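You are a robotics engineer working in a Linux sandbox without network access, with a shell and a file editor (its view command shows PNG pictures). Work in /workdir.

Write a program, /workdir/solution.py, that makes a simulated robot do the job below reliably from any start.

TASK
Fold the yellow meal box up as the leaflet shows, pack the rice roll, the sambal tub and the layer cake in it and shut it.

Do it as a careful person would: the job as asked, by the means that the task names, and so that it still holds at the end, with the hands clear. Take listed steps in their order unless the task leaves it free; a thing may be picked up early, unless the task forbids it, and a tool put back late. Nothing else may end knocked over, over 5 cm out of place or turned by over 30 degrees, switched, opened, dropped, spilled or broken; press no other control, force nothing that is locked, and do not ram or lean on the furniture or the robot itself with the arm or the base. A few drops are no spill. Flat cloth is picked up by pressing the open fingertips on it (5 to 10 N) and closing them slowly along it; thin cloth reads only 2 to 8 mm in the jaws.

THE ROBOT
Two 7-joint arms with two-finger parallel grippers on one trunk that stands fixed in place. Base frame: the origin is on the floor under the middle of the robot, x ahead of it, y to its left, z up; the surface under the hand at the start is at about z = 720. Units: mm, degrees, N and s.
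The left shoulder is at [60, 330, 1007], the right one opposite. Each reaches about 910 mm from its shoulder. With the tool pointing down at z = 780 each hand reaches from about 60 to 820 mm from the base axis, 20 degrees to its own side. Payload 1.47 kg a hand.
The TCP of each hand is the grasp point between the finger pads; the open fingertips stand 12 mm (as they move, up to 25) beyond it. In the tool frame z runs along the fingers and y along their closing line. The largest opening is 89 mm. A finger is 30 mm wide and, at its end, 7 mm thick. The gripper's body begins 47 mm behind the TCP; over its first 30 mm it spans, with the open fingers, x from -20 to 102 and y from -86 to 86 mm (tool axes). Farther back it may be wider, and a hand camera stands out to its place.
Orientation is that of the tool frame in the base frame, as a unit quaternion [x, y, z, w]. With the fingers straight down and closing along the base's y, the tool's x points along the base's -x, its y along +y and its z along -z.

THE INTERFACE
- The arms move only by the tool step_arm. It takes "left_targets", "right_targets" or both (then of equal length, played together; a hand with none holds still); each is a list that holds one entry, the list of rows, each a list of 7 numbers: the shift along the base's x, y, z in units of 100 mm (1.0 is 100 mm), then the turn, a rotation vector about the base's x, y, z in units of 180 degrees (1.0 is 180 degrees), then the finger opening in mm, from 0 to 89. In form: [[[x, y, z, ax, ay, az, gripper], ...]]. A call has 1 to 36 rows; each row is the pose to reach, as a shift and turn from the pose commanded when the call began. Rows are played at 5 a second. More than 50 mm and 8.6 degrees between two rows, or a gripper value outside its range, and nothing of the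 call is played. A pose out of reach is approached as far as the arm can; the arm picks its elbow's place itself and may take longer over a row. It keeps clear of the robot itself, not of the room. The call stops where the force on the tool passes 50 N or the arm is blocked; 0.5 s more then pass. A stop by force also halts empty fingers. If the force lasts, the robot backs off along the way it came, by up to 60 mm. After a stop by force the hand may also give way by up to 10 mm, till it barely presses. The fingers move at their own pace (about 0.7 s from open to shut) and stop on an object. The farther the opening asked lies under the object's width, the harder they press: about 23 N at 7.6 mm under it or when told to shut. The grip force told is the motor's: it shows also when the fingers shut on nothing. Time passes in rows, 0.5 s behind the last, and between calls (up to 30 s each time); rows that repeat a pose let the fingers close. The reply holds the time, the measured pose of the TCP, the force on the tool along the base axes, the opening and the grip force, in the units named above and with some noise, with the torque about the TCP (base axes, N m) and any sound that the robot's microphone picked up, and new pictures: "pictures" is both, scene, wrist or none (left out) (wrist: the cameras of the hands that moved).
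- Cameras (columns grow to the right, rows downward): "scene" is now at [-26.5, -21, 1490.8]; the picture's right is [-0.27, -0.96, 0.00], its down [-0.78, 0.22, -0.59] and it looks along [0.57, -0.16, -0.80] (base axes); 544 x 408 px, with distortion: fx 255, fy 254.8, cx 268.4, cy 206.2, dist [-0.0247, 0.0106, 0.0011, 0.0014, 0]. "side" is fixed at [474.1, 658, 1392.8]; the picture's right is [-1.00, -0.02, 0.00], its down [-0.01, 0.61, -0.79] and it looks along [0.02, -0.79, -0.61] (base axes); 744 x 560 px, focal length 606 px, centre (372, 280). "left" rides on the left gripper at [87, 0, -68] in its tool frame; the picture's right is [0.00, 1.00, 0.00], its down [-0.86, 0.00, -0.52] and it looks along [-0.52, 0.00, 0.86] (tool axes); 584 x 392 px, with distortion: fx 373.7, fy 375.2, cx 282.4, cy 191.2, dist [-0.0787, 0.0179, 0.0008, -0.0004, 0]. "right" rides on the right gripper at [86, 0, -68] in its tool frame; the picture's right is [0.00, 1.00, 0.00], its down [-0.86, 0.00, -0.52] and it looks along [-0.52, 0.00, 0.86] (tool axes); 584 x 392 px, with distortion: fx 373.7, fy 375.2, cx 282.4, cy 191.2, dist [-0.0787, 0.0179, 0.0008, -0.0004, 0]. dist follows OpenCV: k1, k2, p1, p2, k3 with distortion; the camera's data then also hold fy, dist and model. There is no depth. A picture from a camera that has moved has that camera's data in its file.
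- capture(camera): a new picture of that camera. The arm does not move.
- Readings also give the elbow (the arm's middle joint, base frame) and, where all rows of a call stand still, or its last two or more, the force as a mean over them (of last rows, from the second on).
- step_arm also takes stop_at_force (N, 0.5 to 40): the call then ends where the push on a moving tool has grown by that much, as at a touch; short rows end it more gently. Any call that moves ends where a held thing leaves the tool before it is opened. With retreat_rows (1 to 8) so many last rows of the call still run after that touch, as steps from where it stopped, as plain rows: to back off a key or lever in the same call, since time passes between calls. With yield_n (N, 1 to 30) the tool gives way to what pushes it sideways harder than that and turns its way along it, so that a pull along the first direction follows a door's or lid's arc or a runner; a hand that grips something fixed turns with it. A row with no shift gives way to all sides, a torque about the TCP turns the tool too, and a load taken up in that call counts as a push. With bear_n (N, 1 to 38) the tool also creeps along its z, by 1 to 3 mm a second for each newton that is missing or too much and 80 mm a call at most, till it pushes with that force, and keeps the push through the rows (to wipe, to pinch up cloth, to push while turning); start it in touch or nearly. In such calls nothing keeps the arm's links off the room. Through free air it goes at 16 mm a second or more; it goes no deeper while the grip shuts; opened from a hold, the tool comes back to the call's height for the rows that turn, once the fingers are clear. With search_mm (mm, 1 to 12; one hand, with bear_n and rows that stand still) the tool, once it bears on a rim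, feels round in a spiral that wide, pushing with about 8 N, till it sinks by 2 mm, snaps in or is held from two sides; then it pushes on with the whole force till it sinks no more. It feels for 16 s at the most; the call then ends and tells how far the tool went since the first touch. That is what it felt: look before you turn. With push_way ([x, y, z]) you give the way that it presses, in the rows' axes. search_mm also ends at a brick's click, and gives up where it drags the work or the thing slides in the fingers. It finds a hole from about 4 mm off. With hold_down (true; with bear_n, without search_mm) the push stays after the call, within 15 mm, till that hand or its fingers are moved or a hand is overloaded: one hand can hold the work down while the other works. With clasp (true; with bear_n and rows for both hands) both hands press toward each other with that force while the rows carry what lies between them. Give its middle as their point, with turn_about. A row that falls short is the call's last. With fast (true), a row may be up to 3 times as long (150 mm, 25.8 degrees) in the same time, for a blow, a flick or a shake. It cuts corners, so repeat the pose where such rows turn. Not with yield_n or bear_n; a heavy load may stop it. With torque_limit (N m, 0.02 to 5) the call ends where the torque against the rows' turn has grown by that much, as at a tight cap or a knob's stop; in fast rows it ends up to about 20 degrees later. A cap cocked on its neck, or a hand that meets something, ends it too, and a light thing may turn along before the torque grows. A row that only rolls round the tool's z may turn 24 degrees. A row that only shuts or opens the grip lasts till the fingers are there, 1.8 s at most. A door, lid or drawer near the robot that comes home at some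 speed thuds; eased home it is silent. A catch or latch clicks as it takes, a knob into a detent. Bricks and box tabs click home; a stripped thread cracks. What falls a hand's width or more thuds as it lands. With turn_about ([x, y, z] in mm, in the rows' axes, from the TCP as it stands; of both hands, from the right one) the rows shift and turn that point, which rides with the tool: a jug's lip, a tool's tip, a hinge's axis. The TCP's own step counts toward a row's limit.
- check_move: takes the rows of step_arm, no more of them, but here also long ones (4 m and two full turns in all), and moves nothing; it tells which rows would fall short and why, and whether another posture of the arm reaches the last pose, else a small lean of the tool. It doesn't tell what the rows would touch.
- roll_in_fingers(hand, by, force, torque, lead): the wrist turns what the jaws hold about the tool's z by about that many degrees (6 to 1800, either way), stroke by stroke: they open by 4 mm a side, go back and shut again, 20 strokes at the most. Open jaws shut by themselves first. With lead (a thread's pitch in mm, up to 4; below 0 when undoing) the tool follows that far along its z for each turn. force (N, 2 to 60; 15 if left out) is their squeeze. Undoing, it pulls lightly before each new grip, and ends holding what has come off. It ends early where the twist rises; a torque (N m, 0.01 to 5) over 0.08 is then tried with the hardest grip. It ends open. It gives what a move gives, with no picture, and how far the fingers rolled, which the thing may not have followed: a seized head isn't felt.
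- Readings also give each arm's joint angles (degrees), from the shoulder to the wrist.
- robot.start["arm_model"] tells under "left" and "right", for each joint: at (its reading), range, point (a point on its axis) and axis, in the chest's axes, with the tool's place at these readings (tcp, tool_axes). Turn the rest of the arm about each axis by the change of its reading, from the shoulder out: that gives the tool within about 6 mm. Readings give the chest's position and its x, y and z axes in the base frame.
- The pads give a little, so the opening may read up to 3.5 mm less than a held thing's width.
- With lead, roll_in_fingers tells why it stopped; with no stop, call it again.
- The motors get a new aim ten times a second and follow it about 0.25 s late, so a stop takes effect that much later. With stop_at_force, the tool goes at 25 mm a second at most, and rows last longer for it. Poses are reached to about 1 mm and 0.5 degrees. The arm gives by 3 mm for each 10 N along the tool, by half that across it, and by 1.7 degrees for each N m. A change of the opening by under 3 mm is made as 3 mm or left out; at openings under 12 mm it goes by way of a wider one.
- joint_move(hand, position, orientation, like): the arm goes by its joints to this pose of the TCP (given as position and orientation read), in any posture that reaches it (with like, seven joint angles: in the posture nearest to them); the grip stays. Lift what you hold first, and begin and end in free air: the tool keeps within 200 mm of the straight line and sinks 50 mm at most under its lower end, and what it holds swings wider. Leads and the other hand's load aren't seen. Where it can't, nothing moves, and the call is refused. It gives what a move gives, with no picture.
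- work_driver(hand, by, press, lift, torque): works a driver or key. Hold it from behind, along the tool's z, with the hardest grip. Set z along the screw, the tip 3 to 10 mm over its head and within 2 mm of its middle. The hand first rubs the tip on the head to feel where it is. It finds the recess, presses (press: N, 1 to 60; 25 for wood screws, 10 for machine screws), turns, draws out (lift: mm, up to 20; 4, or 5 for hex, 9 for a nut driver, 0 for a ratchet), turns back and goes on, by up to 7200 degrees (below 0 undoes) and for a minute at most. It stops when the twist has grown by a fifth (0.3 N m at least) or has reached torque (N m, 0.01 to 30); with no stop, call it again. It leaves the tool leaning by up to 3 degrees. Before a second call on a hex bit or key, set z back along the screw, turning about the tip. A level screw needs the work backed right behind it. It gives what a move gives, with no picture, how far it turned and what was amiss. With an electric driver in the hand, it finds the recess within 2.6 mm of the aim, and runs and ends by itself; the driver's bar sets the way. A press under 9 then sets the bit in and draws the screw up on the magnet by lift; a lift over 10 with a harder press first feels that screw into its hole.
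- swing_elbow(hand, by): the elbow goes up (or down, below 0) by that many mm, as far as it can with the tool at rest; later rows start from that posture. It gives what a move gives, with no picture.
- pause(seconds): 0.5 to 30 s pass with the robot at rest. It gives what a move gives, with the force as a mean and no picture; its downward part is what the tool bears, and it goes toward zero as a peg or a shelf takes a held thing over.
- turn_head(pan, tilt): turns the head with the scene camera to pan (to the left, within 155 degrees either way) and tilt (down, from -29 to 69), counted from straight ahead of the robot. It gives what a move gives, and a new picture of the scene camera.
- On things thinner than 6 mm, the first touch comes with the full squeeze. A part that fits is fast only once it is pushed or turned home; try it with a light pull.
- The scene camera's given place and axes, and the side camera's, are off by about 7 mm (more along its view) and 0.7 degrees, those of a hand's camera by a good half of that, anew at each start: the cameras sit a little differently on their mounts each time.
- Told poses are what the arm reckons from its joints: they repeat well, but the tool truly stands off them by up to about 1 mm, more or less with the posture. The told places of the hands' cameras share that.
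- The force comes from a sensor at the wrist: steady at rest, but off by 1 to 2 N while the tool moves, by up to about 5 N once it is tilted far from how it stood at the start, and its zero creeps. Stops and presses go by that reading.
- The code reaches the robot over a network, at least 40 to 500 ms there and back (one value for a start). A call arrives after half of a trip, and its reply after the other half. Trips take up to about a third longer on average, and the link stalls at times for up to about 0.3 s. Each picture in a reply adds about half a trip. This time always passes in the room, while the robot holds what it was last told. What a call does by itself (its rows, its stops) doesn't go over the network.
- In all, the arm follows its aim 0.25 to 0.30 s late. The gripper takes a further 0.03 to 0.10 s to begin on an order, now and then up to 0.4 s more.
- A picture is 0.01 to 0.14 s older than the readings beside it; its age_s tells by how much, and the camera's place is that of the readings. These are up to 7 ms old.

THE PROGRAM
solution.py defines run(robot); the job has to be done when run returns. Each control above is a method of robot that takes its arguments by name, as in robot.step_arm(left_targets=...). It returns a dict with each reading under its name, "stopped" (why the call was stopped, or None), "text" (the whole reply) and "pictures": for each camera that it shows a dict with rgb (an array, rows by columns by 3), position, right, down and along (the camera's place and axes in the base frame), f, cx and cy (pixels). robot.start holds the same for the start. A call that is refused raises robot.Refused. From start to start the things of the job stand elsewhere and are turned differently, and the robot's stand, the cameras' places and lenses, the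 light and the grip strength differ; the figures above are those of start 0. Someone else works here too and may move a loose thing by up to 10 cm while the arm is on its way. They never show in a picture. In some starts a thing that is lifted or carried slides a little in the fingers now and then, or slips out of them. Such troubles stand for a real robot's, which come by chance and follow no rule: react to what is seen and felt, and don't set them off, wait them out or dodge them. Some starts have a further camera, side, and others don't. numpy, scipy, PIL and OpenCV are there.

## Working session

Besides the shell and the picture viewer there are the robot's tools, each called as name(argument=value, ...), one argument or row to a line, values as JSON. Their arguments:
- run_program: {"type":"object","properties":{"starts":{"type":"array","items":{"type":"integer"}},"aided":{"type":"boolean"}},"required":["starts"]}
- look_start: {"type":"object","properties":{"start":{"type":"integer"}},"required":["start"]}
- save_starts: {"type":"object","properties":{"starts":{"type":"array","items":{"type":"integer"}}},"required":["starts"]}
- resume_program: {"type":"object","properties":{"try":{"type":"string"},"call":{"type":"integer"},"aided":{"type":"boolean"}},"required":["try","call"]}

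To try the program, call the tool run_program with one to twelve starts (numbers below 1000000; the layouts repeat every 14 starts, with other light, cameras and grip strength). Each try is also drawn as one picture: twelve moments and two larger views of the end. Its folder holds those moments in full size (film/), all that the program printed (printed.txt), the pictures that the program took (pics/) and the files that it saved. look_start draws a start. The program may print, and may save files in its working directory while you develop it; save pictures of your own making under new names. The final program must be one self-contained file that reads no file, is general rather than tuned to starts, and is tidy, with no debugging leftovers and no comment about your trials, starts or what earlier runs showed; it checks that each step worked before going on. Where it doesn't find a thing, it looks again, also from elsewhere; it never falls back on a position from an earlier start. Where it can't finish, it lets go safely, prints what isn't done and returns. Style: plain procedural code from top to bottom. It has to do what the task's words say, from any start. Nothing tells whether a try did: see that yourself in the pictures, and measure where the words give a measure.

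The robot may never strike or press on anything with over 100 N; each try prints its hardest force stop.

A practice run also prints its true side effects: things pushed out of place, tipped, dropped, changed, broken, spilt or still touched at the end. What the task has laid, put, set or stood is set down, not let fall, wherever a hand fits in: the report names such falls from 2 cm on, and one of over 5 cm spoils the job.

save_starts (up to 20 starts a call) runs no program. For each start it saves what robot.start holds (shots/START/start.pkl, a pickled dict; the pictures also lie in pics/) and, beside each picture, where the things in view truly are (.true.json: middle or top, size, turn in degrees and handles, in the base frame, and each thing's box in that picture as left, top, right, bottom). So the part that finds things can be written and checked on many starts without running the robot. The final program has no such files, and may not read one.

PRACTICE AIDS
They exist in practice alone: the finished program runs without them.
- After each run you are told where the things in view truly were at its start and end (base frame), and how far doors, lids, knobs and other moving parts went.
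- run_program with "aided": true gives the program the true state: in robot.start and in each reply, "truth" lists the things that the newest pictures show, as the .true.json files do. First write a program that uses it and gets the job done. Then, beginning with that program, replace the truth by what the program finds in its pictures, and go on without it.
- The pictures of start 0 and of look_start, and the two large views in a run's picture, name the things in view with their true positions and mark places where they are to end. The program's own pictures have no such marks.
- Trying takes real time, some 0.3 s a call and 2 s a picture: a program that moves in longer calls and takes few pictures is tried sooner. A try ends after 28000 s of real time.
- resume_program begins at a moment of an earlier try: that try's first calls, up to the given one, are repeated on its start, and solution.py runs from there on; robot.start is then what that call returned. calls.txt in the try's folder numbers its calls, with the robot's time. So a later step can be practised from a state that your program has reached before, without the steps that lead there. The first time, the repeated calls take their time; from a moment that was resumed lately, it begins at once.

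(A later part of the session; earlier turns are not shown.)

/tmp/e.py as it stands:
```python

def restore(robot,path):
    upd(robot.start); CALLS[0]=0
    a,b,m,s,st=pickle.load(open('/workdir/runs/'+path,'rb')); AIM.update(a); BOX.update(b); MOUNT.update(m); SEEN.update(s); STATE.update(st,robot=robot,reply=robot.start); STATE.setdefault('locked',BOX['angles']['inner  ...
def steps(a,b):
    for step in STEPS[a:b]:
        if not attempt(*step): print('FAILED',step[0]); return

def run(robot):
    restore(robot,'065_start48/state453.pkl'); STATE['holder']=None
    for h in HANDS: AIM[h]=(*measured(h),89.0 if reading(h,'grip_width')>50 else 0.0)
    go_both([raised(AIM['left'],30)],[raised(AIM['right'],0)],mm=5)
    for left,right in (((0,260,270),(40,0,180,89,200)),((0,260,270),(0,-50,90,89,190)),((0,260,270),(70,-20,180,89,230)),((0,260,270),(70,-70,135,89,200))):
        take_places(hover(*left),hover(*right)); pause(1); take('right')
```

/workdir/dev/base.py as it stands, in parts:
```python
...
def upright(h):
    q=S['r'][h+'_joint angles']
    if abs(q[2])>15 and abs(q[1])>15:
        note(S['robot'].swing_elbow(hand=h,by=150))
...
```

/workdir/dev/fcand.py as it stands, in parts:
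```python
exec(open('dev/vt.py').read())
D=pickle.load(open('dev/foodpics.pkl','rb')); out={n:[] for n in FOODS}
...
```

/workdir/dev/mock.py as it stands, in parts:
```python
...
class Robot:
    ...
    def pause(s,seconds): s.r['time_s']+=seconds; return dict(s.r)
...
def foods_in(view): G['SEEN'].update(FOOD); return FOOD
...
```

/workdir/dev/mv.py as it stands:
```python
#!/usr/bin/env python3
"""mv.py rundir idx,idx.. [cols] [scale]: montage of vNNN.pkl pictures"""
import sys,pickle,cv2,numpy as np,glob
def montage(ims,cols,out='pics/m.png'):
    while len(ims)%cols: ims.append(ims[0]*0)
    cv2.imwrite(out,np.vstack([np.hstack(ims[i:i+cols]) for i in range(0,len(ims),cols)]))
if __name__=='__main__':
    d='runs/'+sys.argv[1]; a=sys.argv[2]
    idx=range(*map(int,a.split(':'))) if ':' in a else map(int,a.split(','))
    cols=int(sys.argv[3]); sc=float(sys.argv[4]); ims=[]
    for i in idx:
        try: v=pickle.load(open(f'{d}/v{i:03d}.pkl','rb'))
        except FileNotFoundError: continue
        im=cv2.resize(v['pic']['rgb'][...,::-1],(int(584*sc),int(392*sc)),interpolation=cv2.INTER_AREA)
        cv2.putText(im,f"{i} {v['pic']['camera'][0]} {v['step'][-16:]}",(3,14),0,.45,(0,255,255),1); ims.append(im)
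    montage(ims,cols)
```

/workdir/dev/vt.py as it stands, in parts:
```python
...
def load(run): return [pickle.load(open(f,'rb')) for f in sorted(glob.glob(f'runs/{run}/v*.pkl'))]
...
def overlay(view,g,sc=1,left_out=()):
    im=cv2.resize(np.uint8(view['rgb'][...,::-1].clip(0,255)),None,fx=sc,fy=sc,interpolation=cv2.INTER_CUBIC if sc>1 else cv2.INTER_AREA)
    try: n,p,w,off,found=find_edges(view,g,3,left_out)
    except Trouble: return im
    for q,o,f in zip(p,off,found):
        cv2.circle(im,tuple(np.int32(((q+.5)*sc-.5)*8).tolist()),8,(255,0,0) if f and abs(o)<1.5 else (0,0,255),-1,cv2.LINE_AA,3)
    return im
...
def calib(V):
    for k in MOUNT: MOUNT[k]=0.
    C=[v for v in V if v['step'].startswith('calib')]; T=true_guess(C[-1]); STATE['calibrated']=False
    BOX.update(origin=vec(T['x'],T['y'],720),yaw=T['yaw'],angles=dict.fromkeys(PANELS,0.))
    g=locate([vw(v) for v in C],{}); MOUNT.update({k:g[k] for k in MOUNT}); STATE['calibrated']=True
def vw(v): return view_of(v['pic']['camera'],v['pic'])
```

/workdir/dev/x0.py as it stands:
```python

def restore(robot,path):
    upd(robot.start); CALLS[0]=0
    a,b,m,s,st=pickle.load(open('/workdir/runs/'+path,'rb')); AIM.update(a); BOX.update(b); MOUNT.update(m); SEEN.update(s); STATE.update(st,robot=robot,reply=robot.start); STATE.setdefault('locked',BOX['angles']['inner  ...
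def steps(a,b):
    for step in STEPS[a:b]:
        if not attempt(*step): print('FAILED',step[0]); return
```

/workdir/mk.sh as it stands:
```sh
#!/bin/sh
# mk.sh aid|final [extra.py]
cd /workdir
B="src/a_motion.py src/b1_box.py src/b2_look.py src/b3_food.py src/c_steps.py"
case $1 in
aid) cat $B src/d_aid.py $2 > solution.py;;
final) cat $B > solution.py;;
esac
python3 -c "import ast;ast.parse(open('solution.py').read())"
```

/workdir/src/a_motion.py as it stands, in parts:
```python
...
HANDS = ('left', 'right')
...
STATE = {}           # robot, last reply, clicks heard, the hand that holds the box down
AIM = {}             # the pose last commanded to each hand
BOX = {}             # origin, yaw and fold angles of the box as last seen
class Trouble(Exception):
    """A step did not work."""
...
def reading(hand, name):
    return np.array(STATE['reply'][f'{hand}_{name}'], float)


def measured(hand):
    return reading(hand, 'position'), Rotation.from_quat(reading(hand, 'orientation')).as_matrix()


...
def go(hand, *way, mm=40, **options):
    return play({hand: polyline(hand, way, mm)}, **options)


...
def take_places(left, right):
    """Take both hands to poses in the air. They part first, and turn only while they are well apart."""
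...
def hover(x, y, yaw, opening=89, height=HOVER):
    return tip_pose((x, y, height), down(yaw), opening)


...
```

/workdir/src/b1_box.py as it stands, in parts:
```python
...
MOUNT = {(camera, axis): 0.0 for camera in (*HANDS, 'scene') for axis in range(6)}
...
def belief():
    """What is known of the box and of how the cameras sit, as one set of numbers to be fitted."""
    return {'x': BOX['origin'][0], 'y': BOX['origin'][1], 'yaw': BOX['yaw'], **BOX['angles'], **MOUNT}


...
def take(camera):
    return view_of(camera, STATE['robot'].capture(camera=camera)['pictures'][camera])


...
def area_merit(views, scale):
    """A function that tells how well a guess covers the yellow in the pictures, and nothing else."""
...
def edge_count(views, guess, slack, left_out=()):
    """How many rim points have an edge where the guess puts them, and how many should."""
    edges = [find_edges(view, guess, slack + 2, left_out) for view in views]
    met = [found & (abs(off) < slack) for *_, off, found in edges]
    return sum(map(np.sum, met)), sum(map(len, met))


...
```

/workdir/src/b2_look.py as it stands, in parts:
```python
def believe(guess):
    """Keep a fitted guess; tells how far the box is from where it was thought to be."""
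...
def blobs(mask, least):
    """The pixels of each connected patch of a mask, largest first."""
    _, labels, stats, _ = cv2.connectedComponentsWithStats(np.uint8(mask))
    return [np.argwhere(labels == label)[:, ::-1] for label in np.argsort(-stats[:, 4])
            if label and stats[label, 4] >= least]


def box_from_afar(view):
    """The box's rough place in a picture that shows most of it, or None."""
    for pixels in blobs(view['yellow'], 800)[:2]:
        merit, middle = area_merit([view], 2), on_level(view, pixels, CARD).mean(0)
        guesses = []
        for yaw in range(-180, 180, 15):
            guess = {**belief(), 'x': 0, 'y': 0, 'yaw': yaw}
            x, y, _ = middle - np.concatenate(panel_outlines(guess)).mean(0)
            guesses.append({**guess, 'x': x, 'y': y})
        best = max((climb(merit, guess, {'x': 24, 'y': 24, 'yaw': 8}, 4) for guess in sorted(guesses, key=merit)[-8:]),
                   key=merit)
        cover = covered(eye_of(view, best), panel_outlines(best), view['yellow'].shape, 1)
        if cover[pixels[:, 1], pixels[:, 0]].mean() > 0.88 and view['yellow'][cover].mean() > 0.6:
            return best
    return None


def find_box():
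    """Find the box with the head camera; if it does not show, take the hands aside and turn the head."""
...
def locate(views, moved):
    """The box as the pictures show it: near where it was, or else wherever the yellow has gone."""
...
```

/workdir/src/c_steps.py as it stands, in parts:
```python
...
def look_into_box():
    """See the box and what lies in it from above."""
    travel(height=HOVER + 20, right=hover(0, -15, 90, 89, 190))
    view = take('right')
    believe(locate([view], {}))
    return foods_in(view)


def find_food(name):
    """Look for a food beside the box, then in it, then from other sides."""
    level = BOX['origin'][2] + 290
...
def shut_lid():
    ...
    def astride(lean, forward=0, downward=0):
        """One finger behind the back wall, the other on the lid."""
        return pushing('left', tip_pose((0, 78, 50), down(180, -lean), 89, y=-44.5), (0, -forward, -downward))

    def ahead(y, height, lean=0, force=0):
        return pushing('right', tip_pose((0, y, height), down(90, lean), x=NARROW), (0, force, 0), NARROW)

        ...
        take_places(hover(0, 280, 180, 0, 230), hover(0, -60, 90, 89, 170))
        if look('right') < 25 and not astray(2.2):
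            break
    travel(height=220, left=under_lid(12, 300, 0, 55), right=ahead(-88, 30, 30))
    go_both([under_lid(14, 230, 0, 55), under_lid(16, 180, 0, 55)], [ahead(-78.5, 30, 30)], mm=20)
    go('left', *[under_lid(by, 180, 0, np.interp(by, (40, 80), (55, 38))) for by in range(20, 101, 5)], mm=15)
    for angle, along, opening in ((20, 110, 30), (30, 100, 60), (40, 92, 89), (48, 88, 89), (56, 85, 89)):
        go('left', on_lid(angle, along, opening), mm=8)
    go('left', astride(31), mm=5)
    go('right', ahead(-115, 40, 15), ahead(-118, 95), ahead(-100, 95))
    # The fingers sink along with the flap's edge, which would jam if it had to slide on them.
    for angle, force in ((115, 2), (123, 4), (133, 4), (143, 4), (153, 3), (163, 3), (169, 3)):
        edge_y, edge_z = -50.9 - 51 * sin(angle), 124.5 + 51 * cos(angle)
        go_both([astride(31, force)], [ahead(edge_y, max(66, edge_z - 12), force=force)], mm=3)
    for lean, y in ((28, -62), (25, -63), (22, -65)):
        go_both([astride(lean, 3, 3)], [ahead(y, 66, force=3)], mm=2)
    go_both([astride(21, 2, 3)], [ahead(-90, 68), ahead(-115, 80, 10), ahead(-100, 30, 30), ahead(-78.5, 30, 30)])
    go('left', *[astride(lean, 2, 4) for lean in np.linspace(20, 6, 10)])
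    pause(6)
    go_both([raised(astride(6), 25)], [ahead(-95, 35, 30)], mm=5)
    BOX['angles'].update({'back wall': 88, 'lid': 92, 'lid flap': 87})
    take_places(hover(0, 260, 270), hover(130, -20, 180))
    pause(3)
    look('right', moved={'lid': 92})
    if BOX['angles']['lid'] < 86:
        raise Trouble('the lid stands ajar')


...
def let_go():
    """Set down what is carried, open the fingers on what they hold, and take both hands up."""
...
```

resume_program(
  try="065_start48",
  call=453,
  aided=true,
)

```text
start 48: the program ran to its end; ended at 993 s after 29 calls; force stops 0; side effects: none; picture: runs/067_start48/film.png
truly, at the start (base frame, mm): yellow meal box middle [622.0, -18.0, 721.0], turned -11.0 degrees; rice roll middle [495.0, -417.0, 738.0], turned 139.0 degrees; yellow meal box inside top [623.0, -17.0, 723.0], turned -11.0 degrees; sambal tub middle [544.0, -361.0, 738.0], turned 139.0 degrees; layer cake middle [594.0, -304.0, 738.0], turned 139.0 degrees; serving tray middle [544.0, -361.0, 725.0], turned 139.0 degrees; yellow meal box left side middle [504.0, 5.0, 721.0], turned to -0.0 degrees (shut 90.0, open 0.0); yellow meal box left back ear middle [523.0, 105.0, 721.0], turned to 0.0 degrees (shut 90.0, open 0.0); yellow meal box left front ear middle [485.0, -96.0, 721.0], turned to -0.0 degrees (shut 90.0, open 0.0); yellow meal box left lid wing middle [555.0, 208.0, 721.0], turned to 0.0 degrees (shut 90.0, open 0.0); yellow meal box back wall middle [642.0, 86.0, 721.0], turned to -0.0 degrees (shut 90.0, open 0.0); yellow meal box front wall middle [602.0, -122.0, 721.0], turned to -0.0 degrees (shut 90.0, open 0.0); yellow meal box wall top middle [596.0, -154.0, 721.0], turned to -0.0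 degrees (shut 90.0, open 0.0); yellow meal box inner wall middle [590.0, -185.0, 721.0], turned to 0.0 degrees (shut 90.0, open 0.0)
truly, at the end (base frame, mm): yellow meal box middle [504.0, -64.0, 721.0], turned -14.0 degrees; yellow meal box wall top middle [486.0, -135.0, 780.0], turned to 89.5 degrees (shut 90.0, open 0.0); yellow meal box lid middle [506.0, -57.0, 776.0], turned to 94.6 degrees (shut 90.0, open 0.0); yellow meal box right lid wing middle [587.0, -80.0, 754.0], turned to 97.1 degrees (shut 90.0, open 0.0); yellow meal box inner wall middle [487.0, -131.0, 751.0], turned to 89.8 degrees (shut 90.0, open 0.0); yellow meal box front wall middle [485.0, -138.0, 751.0], turned to 89.5 degrees (shut 90.0, open 0.0); yellow meal box right side middle [592.0, -86.0, 751.0], turned to 91.3 degrees (shut 90.0, open 0.0); yellow meal box lid flap middle [488.0, -127.0, 748.0], turned to 85.2 degrees (shut 90.0, open 0.0); yellow meal box back wall middle [523.0, 11.0, 751.0], turned to 88.0 degrees (shut 90.0, open 0.0); yellow meal box left lid wing middle [422.0, -38.0, 754.0], turned to 94.2 degrees (shut 90.0, open 0.0); yellow meal box left side middle [416.0, -41.0, 751.0], turned to 91.0 degrees (shut 90.0, open 0.0); serving tray middle [544.0, -361.0, 725.0], turned 139.0 degrees; meal box leaflet middle [909.0, -260.0, 853.0], turned -109.0 degrees
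truly, parts that move: yellow meal box left side turns from 90 (shut) to 0 (open) degrees: -0 at the start, -0 to 91 on the way, 91 at the end; yellow meal box left back ear turns from 90 (shut) to 0 (open) degrees: 0 at the start, 0 to 0 on the way, 0 at the end; yellow meal box left front ear turns from 90 (shut) to 0 (open) degrees: -0 at the start, -0 to -0 on the way, -0 at the end; yellow meal box left lid wing turns from 90 (shut) to 0 (open) degrees: 0 at the start, 0 to 94.3 on the way, 94.2 at the end; yellow meal box back wall turns from 90 (shut) to 0 (open) degrees: -0 at the start, -0 to 89 on the way, 88 at the end; yellow meal box front wall turns from 90 (shut) to 0 (open) degrees: -0 at the start, -0 to 89.5 on the way, 89.5 at the end; yellow meal box wall top turns from 90 (shut) to 0 (open) degrees: -0 at the start, -0 to 89.5 on the way, 89.5 at the end; yellow meal box inner wall turns from 90 (shut) to 0 (open) degrees: 0 at the start, 0 to 89.8 on the way, 89.8 at the end
```

```bash
cd /workdir; cat > dev/lt.py <<'E'
exec(open('dev/vt.py').read())
ims=[]
for run in ('066_start48','067_start48'):
    for i,v in enumerate(load(run)):
        BOX.update(v['box']); BOX['angles']=dict(v['box']['angles']); BOX['angles'].update({'back wall':88,'lid':92,'lid flap':87}); MOUNT.update(v['mount']); STATE['calibrated']=True
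        view=vw(v); out=f"{run} {i} true B={v['truth']['back wall']['now']:.0f} L={v['truth']['lid']['now']:.0f}"
        for mv in ({'lid':92},{'back wall':88,'lid':92}):
            try:
                g=locate([view],mv); m,d=edge_count([view],g,3); out+=f" | B={g['back wall']:.0f} L={g['lid']:.0f} sup {m}/{d}"
            except Trouble: out+=' | lost'; g=belief()
        area=area_merit([view],4)
        if run[:3]=='067':
            g=locate([view],{'lid':92})
            out+='  sweep '+' '.join(f"{(lambda m,d:m-0.4*(d-m)+area({**g,'lid':a})/150)(*edge_count([view],{**g,'lid':a},2.5)):.0f}" for a in range(74,105,3))
        print(out); ims.append(overlay(view,g,0.6))
cv2.imwrite('pics/m.png',np.vstack([np.hstack(ims[:4]),np.hstack(ims[4:])]))
E
python3 dev/lt.py
```

```text
066_start48 0 true B=49 L=42 | B=88 L=-29 sup 90/159 | lost
066_start48 1 true B=49 L=42 | B=88 L=-23 sup 145/193 | B=6 L=96 sup 146/227
066_start48 2 true B=49 L=42 | B=88 L=-28 sup 198/271 | B=-2 L=75 sup 194/292
066_start48 3 true B=49 L=42 | B=88 L=-31 sup 60/95 | B=25 L=93 sup 58/102
067_start48 0 true B=88 L=95 | B=88 L=76 sup 84/130 | B=86 L=96 sup 125/147  sweep 373 409 410 413 412 414 410 410 406 411 406
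067_start48 1 true B=88 L=95 | B=88 L=96 sup 110/144 | B=87 L=98 sup 117/142  sweep 395 402 407 417 429 444 485 479 472 470 469
067_start48 2 true B=88 L=95 | B=88 L=95 sup 205/234 | B=86 L=97 sup 212/235  sweep 409 451 452 450 449 438 453 460 452 453 449
067_start48 3 true B=88 L=95 | B=88 L=94 sup 73/96 | B=86 L=96 sup 75/96  sweep 302 307 310 314 320 328 342 342 339 338 338
```

View /workdir/pics/m.png

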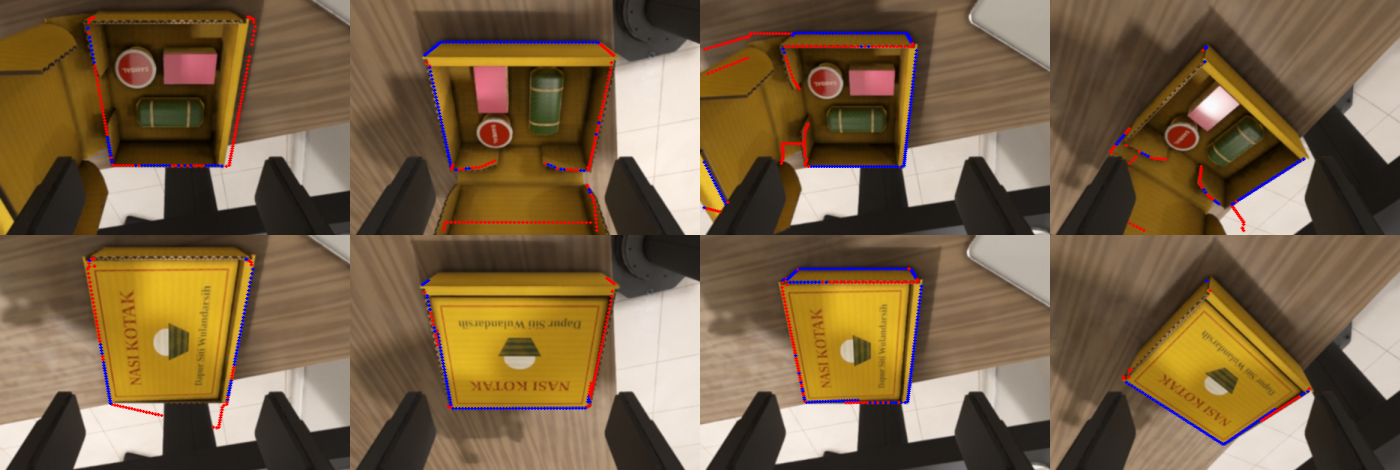

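```bash
cd /workdir; python3 - <<'E'
s=open('src/c_steps.py').read()
s=s.replace('''    go('left', astride(31), mm=5)
    go('right', ahead(-115''','''    go('left', astride(31), mm=5)
    # Unless it is pressed home, the lid will from now on spring back to stand upright.
    BOX['angles'].update({'back wall': 49, 'lid': 41, 'lid flap': 87})
    go('right', ahead(-115''')
a=s.index("    BOX['angles'].update({'back wall': 88, 'lid': 92, 'lid flap': 87})"); b=s.index("        raise Trouble('the lid stands ajar')")
s=s[:a]+'''    take_places(hover(0, 260, 270, 89, 230), hover(0, -50, 90, 89, 190))
    pause(3)
    seen = locate([take('right')], {'back wall': 88, 'lid': 92})
    if seen['back wall'] < 76 or seen['lid'] < 86:
'''+s[b:]
open('src/c_steps.py','w').write(s)
E
./mk.sh aid; python3 dev/mock.py
cat > dev/l2.py <<'E'

def run(robot):
    restore(robot,'065_start48/state417.pkl'); STATE['holder']=None
    BOX['angles'].update({'back wall': 49, 'lid': 41, 'lid flap': 87})
    for h in HANDS: AIM[h]=(*measured(h),89.0 if reading(h,'grip_width')>50 else 0.0)
    let_go(); find_box(); steps(15,16)
E
cat dev/x0.py dev/l2.py > /tmp/e.py; ./mk.sh aid /tmp/e.py
```

```text
The box is folded, packed and shut.
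calls 322 time 908.2999999999992
```

resume_program(
  try="065_start48",
  call=441,
  aided=true,
)

```text
start 48: the program ran to its end; ended at 1048 s after 61 calls; force stops 0; side effects: none; picture: runs/068_start48/film.png
truly, at the start (base frame, mm): yellow meal box middle [622.0, -18.0, 721.0], turned -11.0 degrees; rice roll middle [495.0, -417.0, 738.0], turned 139.0 degrees; yellow meal box inside top [623.0, -17.0, 723.0], turned -11.0 degrees; sambal tub middle [544.0, -361.0, 738.0], turned 139.0 degrees; layer cake middle [594.0, -304.0, 738.0], turned 139.0 degrees; serving tray middle [544.0, -361.0, 725.0], turned 139.0 degrees; yellow meal box left side middle [504.0, 5.0, 721.0], turned to -0.0 degrees (shut 90.0, open 0.0); yellow meal box left back ear middle [523.0, 105.0, 721.0], turned to 0.0 degrees (shut 90.0, open 0.0); yellow meal box left front ear middle [485.0, -96.0, 721.0], turned to -0.0 degrees (shut 90.0, open 0.0); yellow meal box left lid wing middle [555.0, 208.0, 721.0], turned to 0.0 degrees (shut 90.0, open 0.0); yellow meal box back wall middle [642.0, 86.0, 721.0], turned to -0.0 degrees (shut 90.0, open 0.0); yellow meal box front wall middle [602.0, -122.0, 721.0], turned to -0.0 degrees (shut 90.0, open 0.0); yellow meal box wall top middle [596.0, -154.0, 721.0], turned to -0.0 degrees (shut 90.0, open 0.0); yellow meal box inner wall middle [590.0, -185.0, 721.0], turned to 0.0 degrees (shut 90.0, open 0.0)
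truly, at the end (base frame, mm): yellow meal box middle [501.0, -62.0, 721.0], turned -14.0 degrees; yellow meal box lid middle [503.0, -56.0, 778.0], turned to 93.2 degrees (shut 90.0, open 0.0); yellow meal box back wall middle [520.0, 13.0, 751.0], turned to 88.1 degrees (shut 90.0, open 0.0); yellow meal box right lid wing middle [584.0, -79.0, 756.0], turned to 97.2 degrees (shut 90.0, open 0.0); yellow meal box right side middle [589.0, -84.0, 751.0], turned to 91.3 degrees (shut 90.0, open 0.0); yellow meal box left lid wing middle [419.0, -38.0, 756.0], turned to 93.8 degrees (shut 90.0, open 0.0); yellow meal box left side middle [413.0, -40.0, 751.0], turned to 91.3 degrees (shut 90.0, open 0.0); yellow meal box wall top middle [483.0, -134.0, 780.0], turned to 89.5 degrees (shut 90.0, open 0.0); yellow meal box lid flap middle [485.0, -126.0, 752.0], turned to 86.7 degrees (shut 90.0, open 0.0); yellow meal box inner wall middle [484.0, -130.0, 751.0], turned to 89.8 degrees (shut 90.0, open 0.0); yellow meal box front wall middle [483.0, -137.0, 751.0], turned to 89.5 degrees (shut 90.0, open 0.0); serving tray middle [544.0, -361.0, 725.0], turned 139.0 degrees; meal box leaflet middle [909.0, -260.0, 853.0], turned -109.0 degrees
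truly, parts that move: yellow meal box left side turns from 90 (shut) to 0 (open) degrees: -0 at the start, -0 to 91.3 on the way, 91.3 at the end; yellow meal box left back ear turns from 90 (shut) to 0 (open) degrees: 0 at the start, 0 to 111.4 on the way, 92.1 at the end; yellow meal box left front ear turns from 90 (shut) to 0 (open) degrees: -0 at the start, -0 to -0 on the way, -0 at the end; yellow meal box left lid wing turns from 90 (shut) to 0 (open) degrees: 0 at the start, 0 to 94.3 on the way, 93.8 at the end; yellow meal box back wall turns from 90 (shut) to 0 (open) degrees: -0 at the start, -0 to 90.5 on the way, 88.1 at the end; yellow meal box front wall turns from 90 (shut) to 0 (open) degrees: -0 at the start, -0 to 89.6 on the way, 89.5 at the end; yellow meal box wall top turns from 90 (shut) to 0 (open) degrees: -0 at the start, -0 to 89.5 on the way, 89.5 at the end; yellow meal box inner wall turns from 90 (shut) to 0 (open) degrees: 0 at the start, 0 to 89.8 on the way, 89.8 at the end
Trying to shut the lid: the lid stands ajar
Trying to shut the lid: a pose is out of reach
Trying to shut the lid: the box does not look as it should
FAILED shut the lid
```

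```bash
cd /workdir; cat runs/068_start48/looks.txt; grep -n "reach" runs/068_start48/trace.txt | sed -E 's/Ls=.*I=[0-9]+//' | cut -c1-220; cat > dev/lt.py <<'E'
exec(open('dev/vt.py').read())
ims=[]
for run,i in (('068_start48',2),('067_start48',1),('066_start48',1)):
        v=load(run)[i]
        BOX.update(v['box']); BOX['angles']=dict(v['box']['angles']); BOX['angles'].update({'back wall':88,'lid':92,'lid flap':87}); MOUNT.update(v['mount']); STATE['calibrated']=True
        view=vw(v); out=f"{run} {i} true B={v['truth']['back wall']['now']:.0f} L={v['truth']['lid']['now']:.0f}"
        for mv in ({},{'lid':92},{'back wall':88,'lid':92}):
            try:
                g=locate([view],mv); m,d=edge_count([view],g,3); out+=f" | B={g['back wall']:.0f} L={g['lid']:.0f} sup {m}/{d}"
            except Trouble: out+=' | lost'; g=belief()
            ims.append(overlay(view,g,0.7))
        print(out)
cv2.imwrite('pics/m.png',np.vstack([np.hstack(ims[i:i+3]) for i in (0,3)]))
E
python3 dev/lt.py
```

```text
v2 shut the lid sup82/192 sh6 e0.2,1.9,0.0 0.3s
v3 shut the lid sup55/143 sh4 e-0.2,0.3,-0.0 B=98(88) Lid=83(93) 1.9s
v8 shut the lid LOST 0.6s
8:9 935s keep_elbow_up<travel l[0,373,58]F[-1,0,0]g0/20 r[1,-101,24]F[0,0,0]g0/23  B=48 Lid=40 Lw=94 Rw=97 Fl=62 box=[0, -2, 1],-0.0,0 right hand out of reach, approached as far as the arm can: row 1 
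42:44 1013s keep_elbow_up<travel l[182,222,210]F[0,0,0]g89/0 r[-112,-78,130]F[0,0,0]g89/0  B=88 Lid=93 Lw=94 Rw=97 Fl=87 box=[13, 11, 1],-97.0,0 left hand out of reach, approached as far as the arm can: row 1 
43:45 1015s take_places<draw_box l[3,201,209]F[0,0,0]g89/0 r[70,-56,131]F[0,0,0]g89/0  B=88 Lid=93 Lw=94 Rw=97 Fl=87 box=[13, 11, 1],-97.0,0 left hand out of reach, approached as far as the arm can: row 5 (row 5: the arm
54:57 1042s keep_elbow_up<travel l[171,233,210]F[0,0,0]g89/0 r[-101,-88,130]F[0,0,0]g89/0  B=88 Lid=93 Lw=94 Rw=97 Fl=87 box=[-4, 9, 1],-93.0,0 left hand out of reach, approached as far as the arm can: row 1 
068_start48 2 true B=88 L=93 | B=88 L=92 sup 121/129 | B=88 L=93 sup 121/144 | B=98 L=83 sup 80/143
067_start48 1 true B=88 L=95 | B=88 L=92 sup 116/133 | B=88 L=96 sup 110/144 | B=87 L=98 sup 117/142
066_start48 1 true B=49 L=42 | B=88 L=92 sup 102/193 | B=88 L=-23 sup 145/193 | B=6 L=96 sup 146/227
```

View /workdir/pics/m.png

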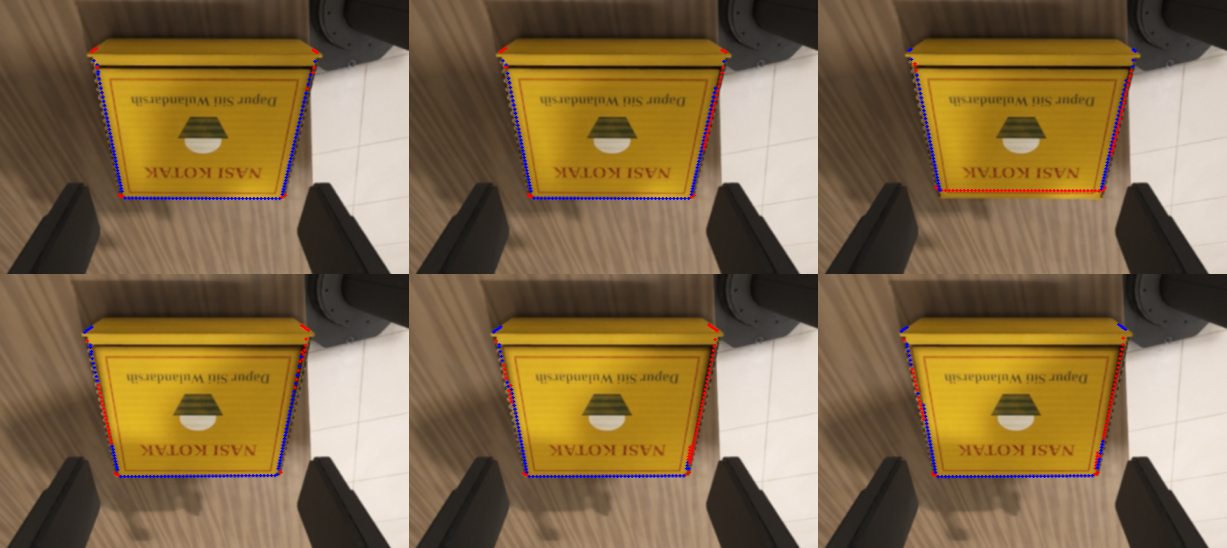

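```bash
cd /workdir; python3 - <<'E'
s=open('src/c_steps.py').read()
a=s.index("    seen = locate([take('right')], {'back wall': 88, 'lid': 92})"); b=s.index("        raise Trouble('the lid stands ajar')")
s=s[:a]+'''    view = take('right')
    if len(foods_in(view)) > 1:
        raise Trouble('the lid springs open')
    BOX['angles']['back wall'] = 88
    believe(locate([view], {'lid': 92}))
    if BOX['angles']['lid'] < 86:
'''+s[b:]
open('src/c_steps.py','w').write(s)
s=open('src/b2_look.py').read()
s=s.replace('''    for pixels in blobs(view['yellow'], 800)[:2]:''','''    yaws = BOX['yaw'] + np.arange(-30, 31, 15) if STATE['touched'] else range(-180, 180, 15)
    for pixels in blobs(view['yellow'], 800)[:2]:''').replace("for yaw in range(-180, 180, 15):\n            guess","for yaw in yaws:\n            guess")
open('src/b2_look.py','w').write(s)
E
sed -n 18,48p src/b2_look.py; sed -i 's/^def foods_in(view): G\[.SEEN.\].update(FOOD); return FOOD/def foods_in(view):\n    if sys._getframe(1).f_code.co_name=="shut_lid": return {}\n    G["SEEN"].update(FOOD); return FOOD/' dev/mock.py; ./mk.sh aid; python3 dev/mock.py
```

```text
def box_from_afar(view):
    """The box's rough place in a picture that shows most of it, or None."""
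    yaws = BOX['yaw'] + np.arange(-30, 31, 15) if STATE['touched'] else range(-180, 180, 15)
    for pixels in blobs(view['yellow'], 800)[:2]:
        merit, middle = area_merit([view], 2), on_level(view, pixels, CARD).mean(0)
        guesses = []
        for yaw in yaws:
            guess = {**belief(), 'x': 0, 'y': 0, 'yaw': yaw}
            x, y, _ = middle - np.concatenate(panel_outlines(guess)).mean(0)
            guesses.append({**guess, 'x': x, 'y': y})
        best = max((climb(merit, guess, {'x': 24, 'y': 24, 'yaw': 8}, 4) for guess in sorted(guesses, key=merit)[-8:]),
                   key=merit)
        cover = covered(eye_of(view, best), panel_outlines(best), view['yellow'].shape, 1)
        if cover[pixels[:, 1], pixels[:, 0]].mean() > 0.88 and view['yellow'][cover].mean() > 0.6:
            return best
    return None


def find_box():
    """Find the box with the head camera; if it does not show, take the hands aside and turn the head."""
    guess = box_from_afar(take('scene'))
    for pan, tilt in ((0, 55), (-25, 50), (25, 50)):
        if guess is None:
            take_places(*((vec(560, y, BOX['origin'][2] + 280), down(180), 89) for y in (400, -310)))
            note(STATE['robot'].turn_head(pan=pan, tilt=tilt))
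            guess = box_from_afar(take('scene'))
    if guess is None:
        raise Trouble('the box is nowhere to be seen')
    believe(guess)

The box is folded, packed and shut.
calls 322 time 908.2999999999992
```

```bash
cd /workdir; sed -i "s/np.arange(-30, 31, 15) if STATE\['touched'\]/np.arange(-30, 31, 15) if STATE['calibrated']/" src/b2_look.py; ./mk.sh aid; python3 dev/mock.py
```

```text
The box is folded, packed and shut.
calls 322 time 908.2999999999992
```

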